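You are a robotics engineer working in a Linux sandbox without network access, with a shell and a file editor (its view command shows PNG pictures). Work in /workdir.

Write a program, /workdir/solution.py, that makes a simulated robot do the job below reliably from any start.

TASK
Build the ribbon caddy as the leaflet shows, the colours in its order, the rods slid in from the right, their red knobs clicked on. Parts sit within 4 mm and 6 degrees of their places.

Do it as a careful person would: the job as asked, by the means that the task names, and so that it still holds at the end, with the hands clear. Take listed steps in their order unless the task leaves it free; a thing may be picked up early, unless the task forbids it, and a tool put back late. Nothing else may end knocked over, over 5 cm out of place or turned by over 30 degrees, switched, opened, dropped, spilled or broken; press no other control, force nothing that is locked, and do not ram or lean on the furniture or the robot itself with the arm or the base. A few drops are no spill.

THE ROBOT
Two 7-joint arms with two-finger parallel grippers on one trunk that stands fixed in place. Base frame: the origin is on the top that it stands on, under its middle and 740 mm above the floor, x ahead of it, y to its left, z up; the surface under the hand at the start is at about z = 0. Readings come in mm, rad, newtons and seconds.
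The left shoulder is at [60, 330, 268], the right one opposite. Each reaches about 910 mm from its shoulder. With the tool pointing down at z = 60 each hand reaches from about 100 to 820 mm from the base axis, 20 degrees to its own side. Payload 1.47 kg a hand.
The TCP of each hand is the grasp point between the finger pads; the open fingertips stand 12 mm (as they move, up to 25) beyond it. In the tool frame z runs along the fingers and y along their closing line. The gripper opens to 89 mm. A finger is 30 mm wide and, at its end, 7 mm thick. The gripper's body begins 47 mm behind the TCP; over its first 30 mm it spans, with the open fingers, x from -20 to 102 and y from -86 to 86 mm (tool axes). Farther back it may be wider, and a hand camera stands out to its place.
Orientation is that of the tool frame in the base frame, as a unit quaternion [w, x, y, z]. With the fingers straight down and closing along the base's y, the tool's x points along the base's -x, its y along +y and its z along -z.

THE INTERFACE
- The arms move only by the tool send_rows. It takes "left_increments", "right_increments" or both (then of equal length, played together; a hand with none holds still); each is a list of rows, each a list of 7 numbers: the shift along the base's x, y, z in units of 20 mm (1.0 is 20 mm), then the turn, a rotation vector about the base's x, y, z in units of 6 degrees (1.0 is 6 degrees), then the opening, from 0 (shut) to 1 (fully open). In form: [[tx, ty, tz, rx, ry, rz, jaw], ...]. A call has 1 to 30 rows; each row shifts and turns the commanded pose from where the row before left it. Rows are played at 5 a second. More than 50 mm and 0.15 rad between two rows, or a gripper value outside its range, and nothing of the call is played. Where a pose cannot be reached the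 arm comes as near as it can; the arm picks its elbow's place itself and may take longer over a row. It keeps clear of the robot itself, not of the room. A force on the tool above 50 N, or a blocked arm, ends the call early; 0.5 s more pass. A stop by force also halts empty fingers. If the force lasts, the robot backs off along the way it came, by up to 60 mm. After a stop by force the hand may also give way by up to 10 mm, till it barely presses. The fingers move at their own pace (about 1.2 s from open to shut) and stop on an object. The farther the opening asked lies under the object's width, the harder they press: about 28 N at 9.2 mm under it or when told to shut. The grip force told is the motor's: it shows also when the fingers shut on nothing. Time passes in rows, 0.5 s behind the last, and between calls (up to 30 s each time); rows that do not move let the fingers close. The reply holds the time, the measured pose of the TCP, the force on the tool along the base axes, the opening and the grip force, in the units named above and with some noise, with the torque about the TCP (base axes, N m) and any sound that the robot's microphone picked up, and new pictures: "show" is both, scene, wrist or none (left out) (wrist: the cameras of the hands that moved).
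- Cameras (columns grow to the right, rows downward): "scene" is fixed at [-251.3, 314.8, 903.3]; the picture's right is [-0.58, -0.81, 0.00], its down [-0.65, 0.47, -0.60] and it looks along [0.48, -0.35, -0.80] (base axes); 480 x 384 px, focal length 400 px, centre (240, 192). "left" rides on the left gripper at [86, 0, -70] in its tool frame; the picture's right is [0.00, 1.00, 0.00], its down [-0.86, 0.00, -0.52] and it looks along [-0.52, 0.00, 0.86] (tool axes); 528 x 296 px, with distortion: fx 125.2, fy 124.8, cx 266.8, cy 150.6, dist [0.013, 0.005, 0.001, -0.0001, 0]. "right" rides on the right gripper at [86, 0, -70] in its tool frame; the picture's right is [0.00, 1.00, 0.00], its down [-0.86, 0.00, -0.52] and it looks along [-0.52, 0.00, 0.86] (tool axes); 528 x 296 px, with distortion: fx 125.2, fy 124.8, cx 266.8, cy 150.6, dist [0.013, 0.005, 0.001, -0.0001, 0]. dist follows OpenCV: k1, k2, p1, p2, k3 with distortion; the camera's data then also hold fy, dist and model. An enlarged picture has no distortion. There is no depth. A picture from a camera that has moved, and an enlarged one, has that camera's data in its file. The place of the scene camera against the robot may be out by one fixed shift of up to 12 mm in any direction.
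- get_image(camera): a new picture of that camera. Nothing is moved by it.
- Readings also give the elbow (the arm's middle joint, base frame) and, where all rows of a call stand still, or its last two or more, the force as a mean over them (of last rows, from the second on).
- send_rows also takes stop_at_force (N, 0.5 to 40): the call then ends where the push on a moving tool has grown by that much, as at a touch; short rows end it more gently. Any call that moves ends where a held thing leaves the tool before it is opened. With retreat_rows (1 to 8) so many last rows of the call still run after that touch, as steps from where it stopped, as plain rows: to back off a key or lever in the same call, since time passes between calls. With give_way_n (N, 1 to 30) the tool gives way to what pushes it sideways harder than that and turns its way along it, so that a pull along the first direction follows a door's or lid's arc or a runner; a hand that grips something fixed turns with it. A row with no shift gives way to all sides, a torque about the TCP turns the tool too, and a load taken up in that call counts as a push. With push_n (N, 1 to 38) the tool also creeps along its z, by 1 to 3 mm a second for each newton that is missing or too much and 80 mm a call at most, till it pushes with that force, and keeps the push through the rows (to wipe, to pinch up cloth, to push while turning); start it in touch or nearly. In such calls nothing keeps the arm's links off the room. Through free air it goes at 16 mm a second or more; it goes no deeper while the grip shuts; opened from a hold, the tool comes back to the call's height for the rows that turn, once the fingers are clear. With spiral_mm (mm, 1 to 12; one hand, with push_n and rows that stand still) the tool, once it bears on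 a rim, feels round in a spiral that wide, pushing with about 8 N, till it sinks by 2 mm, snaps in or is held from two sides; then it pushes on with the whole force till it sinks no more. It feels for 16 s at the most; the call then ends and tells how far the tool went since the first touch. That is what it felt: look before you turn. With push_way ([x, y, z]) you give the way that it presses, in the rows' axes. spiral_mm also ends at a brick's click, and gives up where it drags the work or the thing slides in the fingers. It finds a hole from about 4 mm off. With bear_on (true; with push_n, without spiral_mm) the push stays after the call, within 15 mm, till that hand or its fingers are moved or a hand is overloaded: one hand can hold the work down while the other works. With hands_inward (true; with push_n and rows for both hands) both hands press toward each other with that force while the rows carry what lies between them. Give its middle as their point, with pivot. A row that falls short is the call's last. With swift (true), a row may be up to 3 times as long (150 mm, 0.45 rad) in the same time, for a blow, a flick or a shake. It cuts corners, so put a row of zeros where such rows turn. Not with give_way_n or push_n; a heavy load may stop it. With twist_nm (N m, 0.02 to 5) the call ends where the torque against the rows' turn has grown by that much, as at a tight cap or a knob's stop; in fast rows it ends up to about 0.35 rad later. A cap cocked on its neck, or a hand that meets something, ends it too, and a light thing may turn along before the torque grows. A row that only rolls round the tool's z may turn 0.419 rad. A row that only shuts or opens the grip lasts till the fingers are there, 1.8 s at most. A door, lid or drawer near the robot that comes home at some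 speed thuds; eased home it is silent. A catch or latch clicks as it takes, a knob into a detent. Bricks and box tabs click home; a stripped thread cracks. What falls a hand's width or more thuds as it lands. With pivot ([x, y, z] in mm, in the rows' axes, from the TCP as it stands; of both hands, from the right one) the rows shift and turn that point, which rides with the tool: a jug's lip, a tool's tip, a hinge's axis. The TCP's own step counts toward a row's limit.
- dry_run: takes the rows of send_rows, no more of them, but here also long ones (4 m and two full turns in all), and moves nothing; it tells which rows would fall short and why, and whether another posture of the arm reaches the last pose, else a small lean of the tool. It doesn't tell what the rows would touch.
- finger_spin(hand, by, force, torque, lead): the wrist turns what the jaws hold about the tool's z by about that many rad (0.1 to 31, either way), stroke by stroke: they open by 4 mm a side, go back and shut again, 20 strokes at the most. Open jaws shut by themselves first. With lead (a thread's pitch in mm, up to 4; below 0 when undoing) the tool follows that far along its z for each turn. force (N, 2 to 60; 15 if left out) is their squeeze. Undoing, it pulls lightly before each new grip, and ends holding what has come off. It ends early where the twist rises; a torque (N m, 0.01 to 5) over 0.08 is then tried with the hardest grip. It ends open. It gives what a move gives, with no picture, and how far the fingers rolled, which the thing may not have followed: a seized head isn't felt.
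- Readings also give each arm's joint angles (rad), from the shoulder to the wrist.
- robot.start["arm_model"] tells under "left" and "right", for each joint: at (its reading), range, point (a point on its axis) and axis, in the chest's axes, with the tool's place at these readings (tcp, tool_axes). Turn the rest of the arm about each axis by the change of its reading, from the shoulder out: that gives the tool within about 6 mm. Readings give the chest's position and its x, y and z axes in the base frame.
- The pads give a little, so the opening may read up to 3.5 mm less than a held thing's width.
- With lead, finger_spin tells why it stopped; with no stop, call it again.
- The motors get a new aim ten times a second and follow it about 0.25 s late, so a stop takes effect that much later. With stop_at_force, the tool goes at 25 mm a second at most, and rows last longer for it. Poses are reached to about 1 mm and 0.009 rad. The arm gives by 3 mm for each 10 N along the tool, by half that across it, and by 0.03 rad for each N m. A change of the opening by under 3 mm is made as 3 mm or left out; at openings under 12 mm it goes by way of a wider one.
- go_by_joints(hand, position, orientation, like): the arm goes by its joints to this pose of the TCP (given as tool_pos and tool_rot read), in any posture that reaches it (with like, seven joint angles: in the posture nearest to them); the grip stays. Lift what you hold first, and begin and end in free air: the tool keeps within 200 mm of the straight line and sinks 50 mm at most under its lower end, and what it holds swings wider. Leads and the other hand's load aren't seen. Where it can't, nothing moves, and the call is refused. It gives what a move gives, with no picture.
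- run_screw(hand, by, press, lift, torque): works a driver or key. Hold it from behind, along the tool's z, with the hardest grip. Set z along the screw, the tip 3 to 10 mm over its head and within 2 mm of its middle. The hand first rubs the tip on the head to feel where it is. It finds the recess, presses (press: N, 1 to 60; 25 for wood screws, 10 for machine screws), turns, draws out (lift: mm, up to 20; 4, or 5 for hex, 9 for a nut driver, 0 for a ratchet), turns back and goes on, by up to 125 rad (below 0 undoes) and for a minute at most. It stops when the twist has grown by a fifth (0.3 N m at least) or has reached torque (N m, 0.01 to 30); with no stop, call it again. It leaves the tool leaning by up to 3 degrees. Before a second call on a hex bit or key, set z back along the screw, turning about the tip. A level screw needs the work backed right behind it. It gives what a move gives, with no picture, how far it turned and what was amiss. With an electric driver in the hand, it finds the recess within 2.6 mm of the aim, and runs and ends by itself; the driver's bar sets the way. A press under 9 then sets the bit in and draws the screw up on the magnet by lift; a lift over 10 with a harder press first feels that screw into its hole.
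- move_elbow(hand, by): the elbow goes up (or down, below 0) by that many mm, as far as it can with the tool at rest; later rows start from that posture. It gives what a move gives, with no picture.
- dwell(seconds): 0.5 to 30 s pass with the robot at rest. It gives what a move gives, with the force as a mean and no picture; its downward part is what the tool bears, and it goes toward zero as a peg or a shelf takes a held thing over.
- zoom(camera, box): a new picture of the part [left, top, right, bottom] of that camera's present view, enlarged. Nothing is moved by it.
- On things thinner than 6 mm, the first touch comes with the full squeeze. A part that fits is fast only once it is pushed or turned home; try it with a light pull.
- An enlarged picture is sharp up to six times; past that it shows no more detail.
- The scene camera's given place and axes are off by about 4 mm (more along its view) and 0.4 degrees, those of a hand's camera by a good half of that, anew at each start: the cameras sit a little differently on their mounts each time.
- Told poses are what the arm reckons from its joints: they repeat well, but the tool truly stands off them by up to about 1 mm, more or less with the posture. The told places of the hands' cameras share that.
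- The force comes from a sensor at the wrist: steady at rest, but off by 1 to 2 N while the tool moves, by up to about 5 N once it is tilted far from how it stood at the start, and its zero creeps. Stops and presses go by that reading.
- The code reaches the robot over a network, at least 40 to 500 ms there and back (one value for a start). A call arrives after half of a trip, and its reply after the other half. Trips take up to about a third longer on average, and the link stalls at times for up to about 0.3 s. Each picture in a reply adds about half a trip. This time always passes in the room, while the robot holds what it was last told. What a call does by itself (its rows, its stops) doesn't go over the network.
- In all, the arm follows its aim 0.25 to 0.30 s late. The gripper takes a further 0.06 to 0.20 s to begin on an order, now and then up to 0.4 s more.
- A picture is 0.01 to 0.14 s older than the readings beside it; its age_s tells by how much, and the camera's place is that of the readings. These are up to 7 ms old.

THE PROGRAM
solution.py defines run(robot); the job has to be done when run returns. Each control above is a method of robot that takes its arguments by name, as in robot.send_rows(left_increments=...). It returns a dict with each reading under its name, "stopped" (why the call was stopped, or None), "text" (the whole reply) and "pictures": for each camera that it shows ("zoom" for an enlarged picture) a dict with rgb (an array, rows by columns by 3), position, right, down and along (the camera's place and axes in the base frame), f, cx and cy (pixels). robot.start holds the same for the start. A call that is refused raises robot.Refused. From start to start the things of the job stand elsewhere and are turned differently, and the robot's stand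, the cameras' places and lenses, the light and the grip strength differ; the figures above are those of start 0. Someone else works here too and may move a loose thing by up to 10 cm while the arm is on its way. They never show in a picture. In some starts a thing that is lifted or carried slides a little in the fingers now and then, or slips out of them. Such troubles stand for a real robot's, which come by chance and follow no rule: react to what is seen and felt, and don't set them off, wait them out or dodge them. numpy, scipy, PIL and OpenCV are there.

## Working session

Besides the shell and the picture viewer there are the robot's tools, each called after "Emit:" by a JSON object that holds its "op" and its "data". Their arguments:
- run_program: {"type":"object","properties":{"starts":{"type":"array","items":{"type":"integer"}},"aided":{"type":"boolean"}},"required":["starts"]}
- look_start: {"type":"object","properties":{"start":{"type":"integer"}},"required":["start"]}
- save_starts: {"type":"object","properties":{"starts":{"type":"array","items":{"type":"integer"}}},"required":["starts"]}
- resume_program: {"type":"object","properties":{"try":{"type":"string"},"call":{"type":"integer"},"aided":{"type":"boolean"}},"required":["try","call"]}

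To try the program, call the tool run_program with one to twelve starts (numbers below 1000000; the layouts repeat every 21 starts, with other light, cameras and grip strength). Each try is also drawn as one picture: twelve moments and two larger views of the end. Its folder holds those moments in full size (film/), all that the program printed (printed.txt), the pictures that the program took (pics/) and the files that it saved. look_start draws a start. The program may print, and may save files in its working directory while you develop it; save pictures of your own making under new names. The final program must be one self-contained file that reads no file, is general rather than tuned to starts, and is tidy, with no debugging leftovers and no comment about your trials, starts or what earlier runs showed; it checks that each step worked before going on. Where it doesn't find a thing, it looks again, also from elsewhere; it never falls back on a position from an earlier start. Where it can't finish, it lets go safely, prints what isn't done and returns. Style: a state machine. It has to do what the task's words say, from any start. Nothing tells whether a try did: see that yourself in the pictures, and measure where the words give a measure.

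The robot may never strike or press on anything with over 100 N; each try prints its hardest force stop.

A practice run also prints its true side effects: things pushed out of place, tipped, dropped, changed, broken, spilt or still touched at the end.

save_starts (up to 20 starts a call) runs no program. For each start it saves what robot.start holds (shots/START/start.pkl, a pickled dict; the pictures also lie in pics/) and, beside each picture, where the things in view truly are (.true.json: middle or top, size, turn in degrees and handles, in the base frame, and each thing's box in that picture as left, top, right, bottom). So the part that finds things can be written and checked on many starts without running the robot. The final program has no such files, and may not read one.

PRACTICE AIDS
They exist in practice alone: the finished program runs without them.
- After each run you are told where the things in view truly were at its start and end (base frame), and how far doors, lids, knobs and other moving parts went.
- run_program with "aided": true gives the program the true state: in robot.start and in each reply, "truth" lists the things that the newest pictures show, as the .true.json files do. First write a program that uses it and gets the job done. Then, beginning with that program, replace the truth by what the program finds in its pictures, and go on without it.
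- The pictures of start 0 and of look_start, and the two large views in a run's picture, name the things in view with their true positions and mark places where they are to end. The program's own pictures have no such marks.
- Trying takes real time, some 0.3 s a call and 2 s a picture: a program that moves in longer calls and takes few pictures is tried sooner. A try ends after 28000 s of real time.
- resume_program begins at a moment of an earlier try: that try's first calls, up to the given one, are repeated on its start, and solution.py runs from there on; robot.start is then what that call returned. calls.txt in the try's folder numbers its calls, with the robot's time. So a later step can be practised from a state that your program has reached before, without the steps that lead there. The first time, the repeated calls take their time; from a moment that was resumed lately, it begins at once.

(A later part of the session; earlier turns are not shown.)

```bash
cd /workdir && cat src/70_plan.py src/55_room.py
```

```text
# ---------------------------------------------------------------------------
# Planning: which hand takes a part, by which grip, and where it can be put
# ---------------------------------------------------------------------------

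class Plan:
    """One hand's move of one part: the grip, as turned at either end, and the postures on the way in there."""

    def __init__(self, part, goal, arm, grip, turns, postures):
        self.part, self.goal, self.arm, self.grip = part, goal, arm, grip
        self.first_turn, self.last_turn = (part.kind.turns[k] for k in turns)
        self.pick_postures, self.put_postures = postures
        self.choices = (part, arm, grip, turns[0]), (goal, arm, grip, turns[1])

    def choice(self):
        """The choice that is to blame if the plan fails now."""
        return self.choices[self.arm.load is self.part]

    def grasp(self):
        return self.part.pose @ self.first_turn @ self.grip.pose

    def hover(self):
        high, low = (place(self.arm.kinematics.tool_pose(self.pick_postures[k])) for k in (0, -1))
        return shift(high - low) @ self.grasp()

    def tool(self, back):
        """The tool's pose that has the held part this far short of its goal."""
        return shift(-back * self.goal.way) @ self.goal.pose @ self.last_turn @ inverse(self.part.in_hand)

    def dipped(self, back):
        """The same for a rod, with its tip low: one that rubs the top of a reel's bore drags the reel askew."""
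        hole = self.goal.pose @ shift(-6, 0)
        dip = np.degrees(2.3 / max(239 - back, 90))
        return hole @ turn(Y, -dip) @ inverse(hole) @ self.tool(back)


class Push:
    """How a hand's shut fingers come behind a rod or knob and push it towards its seat."""

    def __init__(self, part, seat, arm, attitude):
        self.part, self.goal, self.arm, self.attitude, self.postures = part, seat, arm, attitude, None
        lean, roll, flip = attitude
        way = seat.way
        tool = turn(Z, heading(way)) @ turn(X, roll) @ turn(Y, -lean) @ tool_down(0, 0, 0, 180 * flip)
        side = -1 if flip else 1
        corner, spot = apply(tool, [(15 * side, 0, fingertip(0)), (12 * side, 0, fingertip(0) - 5)])
        end = min(apply(seat.pose, part.shape.corners * X), key=way.dot)
        self.home = shift(end - spot + way * ((spot - corner) @ way)) @ tool
        self.behind = shift(-(max(seat.shortfall(part), 0) + 10) * way) @ self.home
        self.hover = hover_over(self.behind, 80)

    def choice(self):
        return self.part, self.arm, self.attitude


class Holds:
    """The ways in which these arms may hold a part at one pose. Each is tried out once, when it is first asked for."""

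    MOST_SLANT = 66.0

    def __init__(self, part, pose, arms, try_out):
        self.pose, self.arms, self.try_out, self.tried = pose, arms, try_out, {}
        self.tools = {grip: {k: pose @ one @ grip.pose for k, one in enumerate(part.kind.turns)
                             if slant(pose @ one @ grip.pose) < self.MOST_SLANT} for grip in part.kind.grips}

    def costs(self, arm, grip):
        """For each turn of the part, how awkward the grip is; those known to fail are left out."""
        stretch = abs(np.linalg.norm((place(self.pose) - arm.kinematics.shoulder)[:2]) - 380) / 20
        return [(stretch + slant(tool), k) for k, tool in self.tools[grip].items()
                if self.tried.get((arm, grip, k), True)]

    def postures(self, arm, grip, k):
        if (arm, grip, k) not in self.tried:
            self.tried[arm, grip, k] = self.try_out(arm, grip, self.tools[grip][k])
        return self.tried[arm, grip, k]

    def exist(self):
        options = [(cost, arm, grip, k) for grip in self.tools for arm in self.arms for cost, k in self.costs(arm, grip)]
        return any(self.postures(*option[1:]) for option in sorted(options, key=lambda option: option[0]))


class Planner:
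    def __init__(self, room):
        self.room = room
        self.failed = collections.Counter()

    def pick_postures(self, part, arm, grip, tool):
        for backwards in (0.5, 2.0) if slant(tool) > 20 else (0.5,):
            hover = hover_over(tool, max(CARRY_HEIGHT - part.lowest(), 60), backwards)
            poses = [between(hover, tool, share) for share in (0, 0.5, 0.8, 1)]
            is_tight = grip.opening <= grip.width + 5
            fits = all(self.room.hand_fits(pose, grip.opening, [part], is_tight) for pose in poses[::-1])
            postures = fits and self.room.reach(arm, [*poses[:2], part.kind.lift @ tool, tool], grip.opening)
            if postures:
                return postures
        return None

    def put_postures(self, part, goal, arm, grip, tool):
        entry = shift(-goal.run * goal.way) @ tool
        lowest = apply(shift(-goal.run * goal.way) @ goal.pose, part.shape.corners)[:, 2].min()
        poses = [shift(0, 0, CARRY_HEIGHT + 8 - lowest) @ entry]
        poses += [between(entry, tool, share) for share in np.linspace(0, 1, 2 + int(goal.run / 70))]
        fits = all(self.room.hand_fits(pose, grip.width + 5, [part], part.kind is BARS) for pose in poses[::-1])
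        return self.room.reach(arm, poses, grip.width + 5) if fits else None

    def strain(self, arm, postures, width):
        """A cost for postures that are near a limit, hold the elbow out or leave little room."""
        joints, slack = postures[-1], min(self.room.own_slack(arm, joints, width) for joints in postures)
        return (10 * abs(joints[2]) + 30 * max(abs(joints[6]) - 2.4, 0) + 60 * max(joints[3] - 2.9, 0)
                + 8 * max(11 - slack, 0))

    def picks(self, part):
        return Holds(part, part.pose, self.room.arms, functools.partial(self.pick_postures, part))

    def puts(self, part, goal):
        """A knob goes on by the left hand, since the right one has to hold the rod against it."""
        arms = [self.room.left] if isinstance(goal, Seat) and goal.kind is KNOBS else self.room.arms
        return Holds(part, goal.pose, arms, functools.partial(self.put_postures, part, goal))

    def plan(self, part, goal, picks=None, puts=None):
        """The easiest plan that takes the part to the goal in one grip, or None."""
        picks, puts = picks or self.picks(part), puts or self.puts(part, goal)
        options = [(grip.penalty + first_cost + 1.2 * last_cost + self.failed[part, arm, grip, first]
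                    + self.failed[goal, arm, grip, last], arm, grip, first, last)
                   for grip in part.kind.grips for arm in puts.arms
                   for (first_cost, first), (last_cost, last) in itertools.product(picks.costs(arm, grip),
                                                                                   puts.costs(arm, grip))]
        best, least = None, np.inf
        for cost, arm, grip, first, last in sorted(options, key=lambda option: option[0]):
            if cost < least and puts.postures(arm, grip, last) and picks.postures(arm, grip, first):
                postures = picks.postures(arm, grip, first), puts.postures(arm, grip, last)
                cost += sum(self.strain(arm, end, grip.opening) for end in postures)
                cost += 2 * abs(postures[0][-1][6] - postures[1][-1][6])
                if cost < least:
                    best, least = Plan(part, goal, arm, grip, (first, last), postures), cost
        return best

    def onward(self, arm, goal):
        """A plan that takes the arm's load to the goal as it is held now, or None."""
        part = arm.load
        tools = [goal.pose @ one @ inverse(part.in_hand) for one in part.kind.turns]
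        for k in np.argsort([slant(tool) + angle_between(tool, arm.pose) / 4 + self.failed[goal, arm, part.grip, k]
                             for k, tool in enumerate(tools)]):
            postures = slant(tools[k]) < Holds.MOST_SLANT and self.put_postures(part, goal, arm, part.grip, tools[k])
            if postures:
                return Plan(part, goal, arm, part.grip, (k, k), (None, postures))
        return None

    def pushes(self, part, seat, arm):
        """The ways, easiest first, in which this arm can push a rod or knob home."""
        def cost(attitude):
            return attitude[0] + 1.2 * abs(attitude[1]) + self.failed[part, arm, attitude]

        for attitude in sorted(itertools.product((0, 15, 30, 45, 60), LEANS, (1, 0)), key=cost):
            push = Push(part, seat, arm, attitude)
            poses = [push.hover, push.behind, push.home]
            if all(self.room.hand_fits(pose, 0, [part]) for pose in poses):
                push.postures = self.room.reach(arm, poses, 0)
                if push.postures:
                    yield push

    def backing(self, rod, plan, postures):
        """How the free hand can hold the rod while the plan's arm goes through these postures, or None."""
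        backer = plan.arm.other
        return next((push for push in self.pushes(rod, rod.seat, backer)
                     if all(self.room.mutual_slack(backer, own, other) > 0
                            for own in push.postures for other in postures)), None)

    def free_spots(self, part, poses, gap):
        """Those of the poses at which the part would stand clear of all else, each with the room around it."""
        for pose in poses:
            balls = moved_balls(pose, part.shape.balls)
            if self.room.gap(balls[::12], [part], table=False) > gap:
                room = self.room.gap(balls, [part], table=False)
                if room > gap:
                    yield pose, room

    def sites(self, base):
        """Where to build, best first: the label towards the robot, within easy reach of both hands."""
        def cost(pose, room):
            x, y, _ = place(pose)
            rod_line = apply(pose, np.linspace((-260, -ROW, 0), (400, -ROW, 0), 30))
            cramp = sum(max(170 - np.linalg.norm((rod_line - arm.kinematics.shoulder)[:, :2], axis=1).min(), 0) ** 2
                        for arm in self.room.arms)
            return (abs(x - 345) / 3 + abs(y - 20) / 8 + abs(wrap(heading(pose[:3, 1]))) + 2 * max(35 - room, 0)
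                    + cramp / 10 + 35 * (pose is not base.pose))

        poses = [flat_pose(x, y, yaw) for x in range(215, 400, 10) for y in range(-220, 241, 10)
                 for yaw in (-105, -97, -90, -83, -75, -65)]
        if abs(heading(base.pose[:3, 1])) < 20 and base.lowest() < 10:
            poses.append(base.pose)
        sites = []
        for pose, _ in sorted(self.free_spots(base, poses, 6), key=lambda spot: cost(*spot)):
            if all(distance(pose, site.pose) + 2 * angle_between(pose, site.pose) > 18 for site in sites):
                sites.append(Spot(pose))
            if len(sites) == 15:
                break
        return sites

    def resting_spots(self, part, stance):
        """Free places on the table for the part in this stance, those that both hands reach easily first."""
        poses = [flat_pose(x, y, yaw) @ stance.centred(part.shape)
                 for x in range(150, 480, 30) for y in range(-400, 401, 30) for yaw in (0, 90)]
        spots = sorted(self.free_spots(part, poses, 30), key=lambda spot: np.linalg.norm(
            apply(spot[0], part.shape.middle) - (380, 100, 0)) - 3 * min(spot[1], 70))
        return [Spot(pose) for pose, _ in spots[:40]]

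    def relay(self, part, seat):
        """A plan that puts the part down where one grip can take it on to its seat, or None."""
        present, picks, puts = part.pose, self.picks(part), self.puts(part, seat)
        for stance in part.kind.stances if puts.exist() and picks.exist() else ():
            for spot in [] if stance.holder else self.resting_spots(part, stance):
                part.pose = spot.pose
                onward = self.plan(part, seat, puts=puts)
                part.pose = present
                plan = onward and self.plan(part, spot, picks=picks)
                if plan:
                    return plan
        return None

    def first_move(self, parts, seat):
        """A plan that takes one of the parts to the seat, or else to a place on the way there, or None."""
        return next(filter(None, (make(part, seat) for make in (self.plan, self.relay) for part in parts)), None)

    def put_down(self, arm):
        """A plan that puts the arm's load on the table, or None."""
        part = arm.load
        spots = self.sites(part) if part.kind is BASES else (
            spot for stance in part.kind.stances if not stance.holder for spot in self.resting_spots(part, stance))
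        return next(filter(None, (self.onward(arm, spot) for spot in spots)), None)


# ---------------------------------------------------------------------------
# Keeping clear: which postures are free, and the ways between them
# ---------------------------------------------------------------------------

class Room:
    """The two arms and what stands on the table."""

    SWIVELS = (0.0, 0.5, -0.5)
    TRAVEL_GAP = 14.0

    def __init__(self, robot):
        self.left, self.right = self.arms = Arm(robot, "left"), Arm(robot, "right")
        self.left.other, self.right.other = self.right, self.left
        self.guards = np.vstack([moved_balls(shift(arm.kinematics.shoulder), GUARD_BALLS) for arm in self.arms])
        self.things, self.furniture = [], []

    def known(self):
        return [thing for thing in self.things + self.furniture if thing.pose is not None]

    def loads(self):
        return [arm.load for arm in self.arms if arm.load]

    def gap(self, balls, spare=(), table=True):
        """The least room between the balls and the table or what stands on it, other than the spared things."""
        least = (balls[:, 2] - balls[:, 3]).min() if table else 100.0
        for thing in self.known():
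            if thing not in (*spare, *self.loads()):
                if (np.linalg.norm(balls[:, :3] - thing.middle(), axis=1) - balls[:, 3]).min() < (
                        least + thing.shape.radius):
                    least = min(least, thing.gap(balls))
        return least

    def hand_fits(self, pose, width, spare=(), may_touch=False):
        """Whether the hand has room to work at this pose."""
        return (self.gap(moved_balls(pose, body_balls(width)), spare) > 5
                and self.gap(moved_balls(pose, finger_balls(width)), spare) > (-5 if may_touch else 0.3))

    @staticmethod
    def arm_balls(arm, joints, width=None):
        """The balls of the links, and those of the hand with what it holds."""
        links, tool = arm.kinematics.balls(joints)
        hand = hand_balls(arm.width if width is None else width)
        if arm.load:
            hand = np.vstack([hand, moved_balls(arm.load.in_hand, arm.load.shape.balls)])
        return links, moved_balls(tool, hand)

    def own_slack(self, arm, joints, width):
        """The room to spare between the arm, at this opening, and itself, the post and the things on the table."""
        (links, hand), tool = self.arm_balls(arm, joints, width), arm.kinematics.tool_pose(joints)
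        forearm = np.vstack(links[4:])
        gripper = moved_balls(tool, np.vstack([finger_balls(width), body_balls(width)]))
        fixed = np.vstack([POST_BALLS, arm.other.kinematics.links[0]])
        return min(ball_gap(gripper, self.guards), ball_gap(hand, links[0]), ball_gap(hand, np.vstack(links[1:4])) - 15,
                   ball_gap(np.vstack(links[5:]), np.vstack(links[:2])) - 15,
                   ball_gap(moved_balls(tool, CAMERA_BALL), forearm) - 15,
                   ball_gap(np.vstack([*links[2:], hand]), fixed) - 20, self.gap(forearm) - 25)

    def mutual_slack(self, arm, joints, other_joints):
        """The room to spare between the two arms, whose bulky upper parts get a wider berth."""
        both = self.arm_balls(arm, joints), self.arm_balls(arm.other, other_joints)
        return ball_gap(*(np.vstack([links[1], np.vstack(links[2:4]) + (0, 0, 0, 30), *links[4:], hand])
                          for links, hand in both)) - 25

    def slack(self, arm, joints):
        """The room to spare all round, were the arm to pass through this posture at speed."""
        return min(self.gap(self.arm_balls(arm, joints)[1]) - self.TRAVEL_GAP, self.own_slack(arm, joints, arm.width),
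                   self.mutual_slack(arm, joints, arm.other.joints))

    def reach(self, arm, poses, width):
        """Postures in which the arm can pass straight through these poses at this opening, or None."""
        kinematics = arm.kinematics
        for swivel in self.SWIVELS:
            for joints in kinematics.postures(poses[-1], swivel):
                postures = []
                for pose in poses[::-1]:
                    joints = kinematics.follow(joints, pose)
                    if joints is None or min(self.own_slack(arm, joints, width),
                                             self.mutual_slack(arm, joints, arm.other.parked)) < 3:
                        break
                    postures.insert(0, joints)
                else:
                    return postures
        return None

    @staticmethod
    def detours(arm, goal):
        """Postures by way of which the arm may get to the goal: lifted ones first, then ones drawn by chance."""
        kinematics, ends, chance = arm.kinematics, (arm.joints, goal), np.random.default_rng(0)
        for joints in ends:
            lifted = kinematics.follow(joints, shift(0, 0, 110) @ kinematics.tool_pose(joints))
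            if lifted is not None:
                yield lifted
        for joints in ends:
            yield np.r_[joints[0], -0.45, 0, 2.1, 0, 1.5, joints[6]]
        for spread in np.linspace(0.1, 0.6, 120):
            joints = ends[0] + chance.random(7) * (ends[1] - ends[0]) + chance.normal(0, spread, 7)
            joints[3] -= spread
            if kinematics.is_easy(joints):
                yield joints

    def route(self, arm, goal):
        """Postures that lead to the goal along free straight lines between joint angles, or None."""
        least = min(0.0, self.slack(arm, arm.joints) - 3, max(self.slack(arm, goal) - 1, -9))

        def is_open(start, end):
            count = int((np.abs(end - start) * (14, 14, 14, 14, 9, 9, 5)).max()) + 2
            return all(self.slack(arm, joints) > least for joints in np.linspace(end, start, count))

        def way_to(stop, ways):
            shortest = sorted(ways, key=lambda way: np.abs(np.diff([*way, stop], axis=0)).sum())[:4]
            return next((way for way in shortest if is_open(way[-1], stop)), None)

        if not is_open(goal, goal):
            return None
        if is_open(arm.joints, goal):
            return [goal]
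        trees = [[arm.joints]], [[goal]]
        for stop in self.detours(arm, goal):
            there, back = ways = [way_to(stop, tree) for tree in trees]
            if there and back:
                return [*there[1:], stop, *back[::-1]]
            for tree, way in zip(trees, ways):
                if way:
                    tree.append([*way, stop])
        return None

    def travel(self, arm, goal, then=()):
        """Go to a posture; the other arm first leaves if it is in the way of that or of the postures to come."""
        apart = all(self.mutual_slack(arm, joints, arm.other.joints) > 0 for joints in (goal, *then))
        route = self.route(arm, goal) if apart else None
        if route is None:
            self.park(arm.other)
            route = self.route(arm, goal)
        self.drive(arm, route)

    def park(self, arm):
        self.drive(arm, self.route(arm, arm.parked))

    @staticmethod
    def drive(arm, route):
        if route is None:
            raise Setback(f"there is no free way for the {arm.side} arm")
        for joints in route:
            if np.abs(joints - arm.joints).max() > 0.02:
                arm.swing(joints)
```

```bash
cd /workdir && cat src/40_view.py src/45_find.py
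```

```text
# ---------------------------------------------------------------------------
# Pictures: colours, outlines and the fitting of poses
# ---------------------------------------------------------------------------

# A colour is told by its tint (log red over blue, log green over the two), once the camera's cast is taken
# out, and by its log brightness over the table's.
TABLE_TINT = np.array([-0.1, 0.0])
# name: hue (the tint's direction), (least, most) strength of the tint, tolerance across it, (least, most) brightness
COLOURS = {
    "table": (180, (0.01, 0.22), 0.06, (-1.0, 0.8)),
    "cream": (6, (0.01, 0.25), 0.06, (-1.2, 1.0)),
    "beech": (7, (0.27, 0.62), 0.05, (-0.7, 1.0)),
    "shaded beech": (7, (0.25, 0.65), 0.06, (-1.8, 1.0)),
    "oak": (1, (0.38, 1.20), 0.10, (-1.6, 0.8)),
    "walnut": (-4, (0.15, 0.72), 0.07, (-2.2, -0.25)),
    "glossy walnut": (-4, (0.12, 1.00), 0.08, (-3.0, 0.0)),
    "label": (-29, (0.35, 1.70), 0.16, (-2.4, 0.6)),
    "red": (-29, (0.62, 1.90), 0.17, (-1.8, 0.8)),
    "rosy": (-25, (0.12, 1.90), 0.17, (-2.5, 0.9)),
    "orange": (2, (0.92, 2.10), 0.16, (-1.2, 0.9)),
    "yellow": (19, (0.70, 2.30), 0.17, (-1.4, 0.9)),
    "green": (94, (0.28, 1.10), 0.22, (-1.8, 0.6)),
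    "teal": (154, (0.40, 1.80), 0.20, (-1.8, 0.6)),
    "blue": (189, (0.42, 1.50), 0.16, (-2.0, 0.6)),
    "purple": (251, (0.28, 1.00), 0.18, (-2.0, 0.6)),
    "pink": (-41, (0.22, 0.78), 0.13, (-1.2, 0.9)),
    "white": (6, (0.01, 0.28), 0.08, (-0.9, 1.0)),
    "black": (-3, (-0.05, 0.36), 0.10, (-4.0, -0.72)),
}
BURN_OUT = ("white", "cream")  # in strong light these lose their tint


def tints(rgb):
    level = np.log(np.asarray(rgb, np.float32) + 6)
    red, green, blue = np.moveaxis(level, -1, 0)
    return np.stack([red - blue, green - (red + blue) / 2, level.max(-1)], -1)


def table_tint(rgb):
    """The tint and brightness of the table, which is the bluest of the pale things in a picture."""
    values = tints(cv2.blur(rgb, (3, 3))[::3, ::3]).reshape(-1, 3)
    pale = (np.abs(values[:, 0]) < 0.6) & (np.abs(values[:, 1]) < 0.15) & (values[:, 2] > np.log(60))
    values = values[pale] if pale.sum() > 50 else values
    least, most = np.percentile(values[:, 0], [8, 40])
    return np.median(values[(values[:, 0] >= least) & (values[:, 0] <= most)], axis=0)


def within(value, least, most, softness):
    return np.clip(0.5 + np.minimum(value - least, most - value) / softness, 0, 1)


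def sample(picture, pixels):
    """The picture's values at a two-dimensional array of pixels."""
    pixels = np.clip(pixels, -10, 2000).astype(np.float32)
    return cv2.remap(picture, pixels, None, cv2.INTER_LINEAR, borderMode=cv2.BORDER_REPLICATE)


def camera_pose(picture):
    pose = shift(picture["position"])
    axes = np.c_[picture["right"], picture["down"], picture["along"]]
    pose[:3, :3] = Rotation.from_matrix(axes).as_matrix()
    return pose


class Offset:
    """How a camera truly stands off its told pose, with the doubt about that along and about its axes."""

    MOUNT, POSTURE = (1.5, 1.5, 2.0, 0.2, 0.2, 0.2), (1.0, 1.0, 1.0, 0.1, 0.1, 0.1)

    def __init__(self, spread):
        self.pose, self.doubt = np.eye(4), np.diag(np.square(spread))


class View:
    """An enlarged picture from a hand's camera, with the grippers as they stood."""

    def __init__(self, picture, arm, offset=None):
        self.arm, self.rgb = arm, np.ascontiguousarray(picture["rgb"])
        self.smooth = cv2.GaussianBlur(self.rgb.astype(np.float32), (0, 0), 0.7)
        self.focal, self.centre = picture["f"], np.array([picture["cx"], picture["cy"]]) - 0.5
        self.told_camera = camera_pose(picture)
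        self.offset = offset or Offset(Offset.POSTURE)
        self.brightness = table_tint(self.rgb)[2]
        self.grippers = [arm.gripper(), arm.other.gripper()]

    @property
    def camera(self):
        return self.told_camera @ self.arm.mount.pose @ self.offset.pose

    def project(self, points):
        """Pixels and depths of points; those behind the camera land far outside the picture."""
        local = apply(inverse(self.camera), points)
        depth = np.maximum(local[..., 2], 1e-3)
        return self.focal * local[..., :2] / depth[..., None] + self.centre, depth

    def rays(self, pixels):
        return np.c_[(pixels - self.centre) / self.focal, np.ones(len(pixels))] @ self.camera[:3, :3].T

    def shows(self, pixels, border=0):
        return ((pixels >= border) & (pixels <= np.array(self.rgb.shape[1::-1]) - 1 - border)).all(-1)

    def likeness(self, rgb, colour):
        """From 0 to 1: how well these values of the picture agree with the colour."""
        hue, (least, most), across, (darkest, brightest) = COLOURS[colour]
        values = tints(rgb)
        seen = values[..., :2] - (self.arm.table_tint - TABLE_TINT)
        way = turn(Z, hue)[:2, 0]
        like = (within(seen @ way, least, most, 0.03 + 0.12 * most)
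                * within(seen @ (-way[1], way[0]), -across, across, 0.6 * across)
                * within(values[..., 2] - self.brightness, darkest, brightest, 0.25))
        return np.maximum(like, within(rgb.min(-1), 240, np.inf, 10)) if colour in BURN_OUT else like

    def colour_map(self, colour):
        return self.likeness(self.smooth, colour).astype(np.float32)

    def unhidden(self, points, things, owner=None):
        """Which points no gripper and none of the things hides, leaving aside the one that they lie on."""
        free = np.ones(len(points), bool)
        for thing in (*self.grippers, *things):
            if thing is not owner:
                free &= thing.hit(place(self.camera), points) > 0.995
        return free

    def open_pixels(self, things):
        """1 where the picture shows the room and 0 where it shows a gripper or one of the things."""
        height, width = self.rgb.shape[:2]
        pixels = np.mgrid[2:height:4, 2:width:4][::-1].transpose(1, 2, 0)
        free = self.unhidden(place(self.camera) + 1000 * self.rays(pixels.reshape(-1, 2)), things)
        return cv2.resize(free.reshape(pixels.shape[:2]).astype(np.float32), (width, height))

    def surface(self, thing, others):
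        """How well the picture agrees with the thing's colour, at a spread of the spots where the thing should show."""
        eye, points = place(self.camera), apply(thing.pose, thing.shape.inner)
        points = eye + np.minimum(thing.hit(eye, points), 1)[:, None] * (points - eye)
        points = points[np.linalg.norm(apply(inverse(thing.pose), points)[:, 1:], axis=1) >= thing.shape.hub]
        pixels = self.project(points)[0]
        pixels = pixels[self.shows(pixels) & self.unhidden(points, others, thing)]
        return self.likeness(sample(self.smooth, pixels[None])[0], thing.colour) if len(pixels) else np.zeros(0)

    def outline(self, thing, others):
        """Points of the thing's outline that should show here, with their pixels, outward normals and mm a pixel."""
        shape, eye = thing.shape, place(self.camera)
        sight = unit(shape.points - apply(inverse(thing.pose), eye))
        facing = -np.array([(faces * sight).sum(1) for faces in (shape.first_faces, shape.second_faces)])
        # A flat face seen at a glancing angle may mirror the table, so that either of its edges looks like the outline.
        glancing = (facing.max(0) < 0.33) & ((shape.first_faces * shape.second_faces).sum(1) < 0.1)
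        rim = ((facing[0] > 0) != (facing[1] > 0)) & ~glancing
        outward = unit(np.cross(shape.tangents[rim], sight[rim]))
        outward *= np.sign((outward * (shape.first_faces + shape.second_faces)[rim]).sum(1))[:, None]
        points, outward = apply(thing.pose, shape.points[rim]), outward @ thing.pose[:3, :3].T
        pixels, depth = self.project(points)
        along = unit(self.project(points + shape.tangents[rim] @ thing.pose[:3, :3].T)[0] - pixels)
        normals = along[:, ::-1] * (1, -1)
        normals *= np.sign((normals * (self.project(points + outward)[0] - pixels)).sum(1))[:, None]
        keep = self.shows(pixels, 4) & np.isinf(thing.hit(eye, points + 0.3 * outward))
        keep &= np.isinf(thing.hit(eye, points + 1.5 * outward))
        for side in (-1.0, 1.0):
            keep[keep] = self.unhidden((points + side * outward)[keep], others, thing)
        return points[keep], pixels[keep], normals[keep], depth[keep] / self.focal

    def edges(self, pixels, normals, reach, colour):
        """How far out along each normal the colour ends, within reach, in pixels; NaN where it does not."""
        span = int(min(reach.max(), 60)) + 5
        steps = np.arange(-span, span + 0.1, 0.5)
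        lines = pixels[:, None] + steps[None, :, None] * normals[:, None]
        along = (normals[:, ::-1] * (1, -1))[:, None]
        profile = np.mean([sample(self.smooth, lines + k * along) for k in (-1.5, 0, 1.5)], axis=0)
        like = ndimage.uniform_filter1d(self.likeness(profile, colour), 3, axis=1)
        slope = np.linalg.norm(ndimage.gaussian_filter1d(profile, 1.5, axis=1, order=1), axis=2)
        before, after = np.roll(slope, 1, 1), np.roll(slope, -1, 1)
        score = np.roll(like, 5, 1) * (1.25 - np.roll(like, -5, 1)) * np.sqrt(np.maximum(slope - 0.5, 0))
        score *= (slope >= before) & (slope > after) & (np.abs(steps) <= np.minimum(reach, span - 4)[:, None])
        best = (np.arange(len(pixels)), (score * (1 - 0.5 * (steps / reach[:, None]) ** 2)).argmax(1))
        fine = 0.25 * (after - before)[best] / np.maximum((2 * slope - before - after)[best], 1e-6)
        return np.where(score[best] > 0.25, steps[best[1]] + fine, np.nan)


class Match:
    """A thing's outline in one view, each point paired with the plane of sight through the edge found for it."""

    def __init__(self, view, thing, others, reach):
        self.view, self.thing, self.body = view, thing, thing.carrier or thing
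        points, pixels, normals, scale = view.outline(thing, others)
        out = view.edges(pixels, normals, np.maximum(reach / scale, 2.0), thing.edge_colour) if len(points) else scale
        found = np.isfinite(out)
        pixels = pixels + np.nan_to_num(out)[:, None] * normals
        self.expected = unit(np.cross(view.rays(pixels), view.rays(pixels + normals[:, ::-1] * (1, -1))))
        self.points = apply(inverse(thing.pose), points[found])
        self.planes = self.expected[found] @ view.camera[:3, :3]
        self.noise = 0.1 + 0.5 * scale[found]

    def misses(self):
        """The points and the planes' normals in the base frame, and how far each point is off its plane."""
        points, planes = apply(self.thing.pose, self.points), self.planes @ self.view.camera[:3, :3].T
        return points, planes, ((points - place(self.view.camera)) * planes).sum(1)

    def borne_out(self):
        """The normals of the planes on which their points now lie."""
        _, planes, miss = self.misses()
        return planes[np.abs(miss) < 0.4 + 2 * self.noise]


def outline_share(matches):
    """The share of an outline that lies on edges.

    The worst direction counts by half, since the sides of a long thing still fit when it has moved along them.
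    """
    found = np.vstack([match.borne_out() for match in matches])
    expected = np.vstack([match.expected for match in matches])
    share = len(found) / max(len(expected), 20)
    ways = np.transpose([apply(turn(Z, angle), X) for angle in range(0, 180, 10)])
    by_way = (np.square(found @ ways).sum(0) + 3 * share) / (np.square(expected @ ways).sum(0) + 3)
    return (share + by_way.min()) / 2


SWELL = 0.25


def twist_pose(twist):
    return shift(twist[:3]) @ spin(np.radians(twist[3:]))


def twist_slopes(frame, points, planes):
    """How the misses grow with shifts along and turns about the axes of a frame."""
    axes = frame[:3, :3]
    return np.c_[planes @ axes, np.radians(np.cross(points - place(frame), planes) @ axes)]


def fit(doubts, views, others=(), reach=6.0, offsets=()):
    """Move things till their outlines lie on the edges in the views.

    doubts holds for each thing the covariance of its pose, along and about its own axes through its middle. The
    given offsets of cameras are corrected as well. Gives for each thing the share of its outline that was found
    where it now stands.
    """
    unknowns = [*doubts, *offsets]
    columns = {one: slice(6 * k, 6 * k + 6) for k, one in enumerate(unknowns)}
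    total = np.zeros(6 * len(unknowns))
    doubt = block_diag(*doubts.values(), *(offset.doubt for offset in offsets))
    stiffness = np.linalg.inv(doubt + 1e-8 * np.eye(len(total)))
    reaches = [reach] + [reach * 0.55 ** k for k in range(8) if reach * 0.55 ** k > 1.5] + [1.5]
    pieces = [*doubts, *(other for other in others if other.carrier in doubts)]
    for width in reaches:
        matches = [Match(view, piece, others, width) for view in views for piece in pieces]
        for softness in (0.5 * width, 0.25 * width, 0.1 * width, 0.0):
            normal, pull = stiffness.copy(), stiffness @ total
            for match in matches:
                points, planes, miss = match.misses()
                slopes = np.zeros((len(miss), len(total)))
                frame = match.body.pose @ shift(match.body.shape.middle)
                slopes[:, columns[match.body]] = twist_slopes(frame, points, planes)
                for offset in (match.view.offset, match.view.arm.mount):
                    if offset in columns:
                        slopes[:, columns[offset]] = -twist_slopes(match.view.camera, points, planes)
                weight = 1 / (1 + (miss / (match.noise + softness)) ** 2) / (2 * match.noise) ** 2
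                # Blur may swell or shrink a whole outline a little, which must not pass for a change of distance.
                swell, firmness = weight @ slopes, weight.sum() + 1 / SWELL ** 2
                normal += slopes.T @ (weight[:, None] * slopes) - np.outer(swell, swell) / firmness
                pull += slopes.T @ (weight * miss) - swell * (weight @ miss) / firmness
            step = -np.linalg.solve(normal, pull)
            total += step
            for thing in doubts:
                middle = thing.shape.middle
                thing.pose = thing.pose @ shift(middle) @ twist_pose(step[columns[thing]]) @ shift(-middle)
            for offset in offsets:
                offset.pose = offset.pose @ twist_pose(step[columns[offset]])
    return {thing: outline_share([match for match in matches if match.body is thing]) for thing in doubts}


def fill(thing, views, others):
    """The share of the thing's visible surface that has its colour."""
    values = np.concatenate([view.surface(thing, others) for view in views])
    return float(values.sum() / max(len(values), 10))


def best_fit(thing, doubt, guesses, views, others, reach):
    """Fit the thing from one guess after another till one agrees well; gives the best one's share and fill."""
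    found = []
    for guess in guesses:
        thing.pose = guess
        share, filled = fit({thing: doubt}, views, others, reach)[thing], fill(thing, views, others)
        found.append((share * filled + 0.05 * (not found), share, filled, thing.pose))
        if share > 0.8 and filled > 0.6:
            break
    _, share, filled, thing.pose = max(found, key=lambda entry: entry[0])
    return share, filled


# ---------------------------------------------------------------------------
# Finding things on the table
# ---------------------------------------------------------------------------

def plane_doubt(normal, within_plane, across, tilt, turns=True):
    """The doubt, along and about a thing's axes, if it can only slide and turn in the plane with this normal."""
    along = np.outer(normal, normal)
    flat = np.eye(3) - along
    twist = within_plane if turns else tilt
    return block_diag(within_plane ** 2 * flat + across ** 2 * along, tilt ** 2 * flat + twist ** 2 * along)


def slide_doubt(part, spread):
    return plane_doubt(part.in_hand[1, :3], spread, 0.5, 0.5, part.is_long())


def level_doubt(thing, within_plane=6.0, across=0.5, tilt=0.0):
    return plane_doubt(thing.pose[2, :3], within_plane, across, tilt)


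class Chart:
    """A map of part of the table as from above, merged from several views."""

    CELL = 2.0

    def __init__(self, views, low, high, screens=()):
        """The screens are things that hide the table and are left out of the map."""
        self.views = views
        self.grid = np.mgrid[low[0]:high[0]:self.CELL, low[1]:high[1]:self.CELL, 0:1][..., 0].transpose(1, 2, 0)
        self.open = [view.open_pixels(screens) for view in views]

    def layer(self, colour, height):
        """How much each cell looks like the colour in all the views, were it at this height."""
        points = self.grid + height * Z
        total, weights = np.zeros(points.shape[:2]), np.full(points.shape[:2], 1e-4)
        for view, open_pixels in zip(self.views, self.open):
            pixels = np.clip(view.project(points)[0], -10, 2000).astype(np.float32)
            weight = cv2.remap(open_pixels, pixels, None, cv2.INTER_NEAREST)
            weight = weight * unit(points - place(view.camera))[..., 2] ** 4
            total += weight * sample(view.colour_map(colour), pixels)
            weights += weight
        return (total / weights).astype(np.float32) ** 2

    def spots(self, thing, stance, count, others):
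        """The poses, best first, where a slice through the thing in this stance best matches its colour."""
        shape, height, centred = thing.shape, stance.height, stance.centred(thing.shape)
        layer = self.layer(thing.colour, height)
        for other in others:
            if other.colour and other is not thing:
                corners = (other.corners() - self.grid[0, 0])[:, 1::-1] / self.CELL
                cv2.fillConvexPoly(layer, cv2.convexHull(corners.round().astype(np.int32)), 0)
        half = int(shape.radius / self.CELL) + 8
        cells = np.mgrid[-half:half + 1, -half:half + 1, 0:1][..., 0].transpose(1, 2, 0) * self.CELL + height * Z
        inside = shape.holds(apply(inverse(centred), cells))
        away = ndimage.distance_transform_edt(~inside) * self.CELL
        ring = (away > 3) & (away < 13)
        stencil = (inside / inside.sum() - 0.7 * ring / ring.sum()).astype(np.float32)
        best, best_yaw = np.zeros_like(layer), np.zeros_like(layer)
        for yaw in np.arange(0, 180, np.clip(300 / shape.radius, 2.5, 15)):
            turned = cv2.warpAffine(stencil, cv2.getRotationMatrix2D((half, half), yaw, 1), stencil.shape)
            score = cv2.filter2D(layer, -1, turned, borderType=cv2.BORDER_CONSTANT)
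            best_yaw[score > best] = yaw
            best = np.maximum(best, score)
        spots = []
        yaws = (0, 180) if shape.radius > 50 else (0, 40, -40, 90, 180)
        while len(spots) < len(yaws) * count and best.max() > 0.15:
            cell = np.unravel_index(best.argmax(), best.shape)
            level = flat_pose(*self.grid[cell][:2], best_yaw[cell])
            spots += [level @ turn(Z, yaw) @ centred for yaw in yaws]
            extent = np.abs(cells[inside][:, :2]).max(0) + 8
            best[(np.abs(apply(inverse(level), self.grid)[..., :2]) < extent).all(-1)] = 0
        return spots

    def nearest_views(self, point):
        showing = [view for view in self.views if view.shows(view.project(point)[0])]
        return sorted(showing, key=lambda view: np.linalg.norm(place(view.camera) - point))[:3]

    def merit(self, thing, others, reach):
        """Fit the thing on its level, and tell from 0 to about 1 how well the pictures bear it out.

        It counts for more in line with another of its sort, as in a tray: a shadow may look like a black reel.
        """
        views = self.nearest_views(thing.middle())
        if not views:
            return 0.0
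        merit = fit({thing: level_doubt(thing)}, views, others, reach)[thing] * fill(thing, views, others)
        in_line = any(np.linalg.norm(place(inverse(other.pose) @ thing.pose)[1:]) < 4
                      for other in others if other.shape is thing.shape and other is not thing)
        return merit * (1.3 if in_line else 1.0)

    def find(self, thing, stances, count, others, hints=()):
        """Up to count places where the thing may be, best first: each a merit, a pose and a stance."""
        found, distinct, before, rivals = [], [], thing.pose, [other for other in others if other is not thing]
        guesses = [(pose, stance) for stance in stances for pose in self.spots(thing, stance, count + 2, others)]
        for pose, stance in [*hints, *guesses]:
            thing.pose = pose
            if not thing.overlaps(rivals):
                found.append((self.merit(thing, others, 8), thing.pose, stance))
        thing.pose = before
        for merit, pose, stance in sorted(found, key=lambda entry: -entry[0]):
            rival = Thing(thing.name, thing.shape, pose=pose)
            if not rival.overlaps(rivals):
                distinct.append((merit, pose, stance))
                rivals.append(rival)
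        return distinct[:count]

    def find_askew(self, thing, point, others):
        """The merit and the pose of the thing if it lies anyhow near the point, as on top of something else.

        A swarm of poses is bred towards those that put the thing where all the views show its colour.
        """
        chance, shape, count, before = np.random.default_rng(0), thing.shape, 4000, thing.pose
        skin = 0.9 * (shape.balls[::1 + len(shape.balls) // 60, :3] - shape.middle)
        likes = [cv2.GaussianBlur(view.colour_map(thing.colour), (0, 0), 1.5) for view in self.views]
        middles, turns = np.tile(point, (count, 1)), Rotation.from_quat(chance.normal(size=(count, 4)))
        for spread in np.geomspace(25, 1.5, 10):
            middles = middles + chance.normal(0, spread, (count, 3))
            turns = Rotation.from_rotvec(chance.normal(0, spread / shape.radius, (count, 3))) * turns
            points = middles[:, None] + skin @ turns.inv().as_matrix()
            score = np.mean([sample(like, view.project(points)[0]) for view, like in zip(self.views, likes)], (0, 2))
            parents = np.repeat(np.argsort(-score - np.minimum(points[..., 2].min(1), 0) / 20), 20)[:count]
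            middles, turns = middles[parents], turns[parents]
        found = []
        for k in range(0, count, count // 10):
            thing.pose = shift(middles[k]) @ spin(turns[k].as_rotvec()) @ shift(-shape.middle)
            share = fit({thing: np.diag(np.square([6, 6, 6, 14, 14, 14]))}, self.views, others, 8)[thing]
            found.append((share * fill(thing, self.views, others) * (not thing.overlaps(others, 0.3)), thing.pose))
        thing.pose = before
        return max(found, key=lambda entry: entry[0])
```

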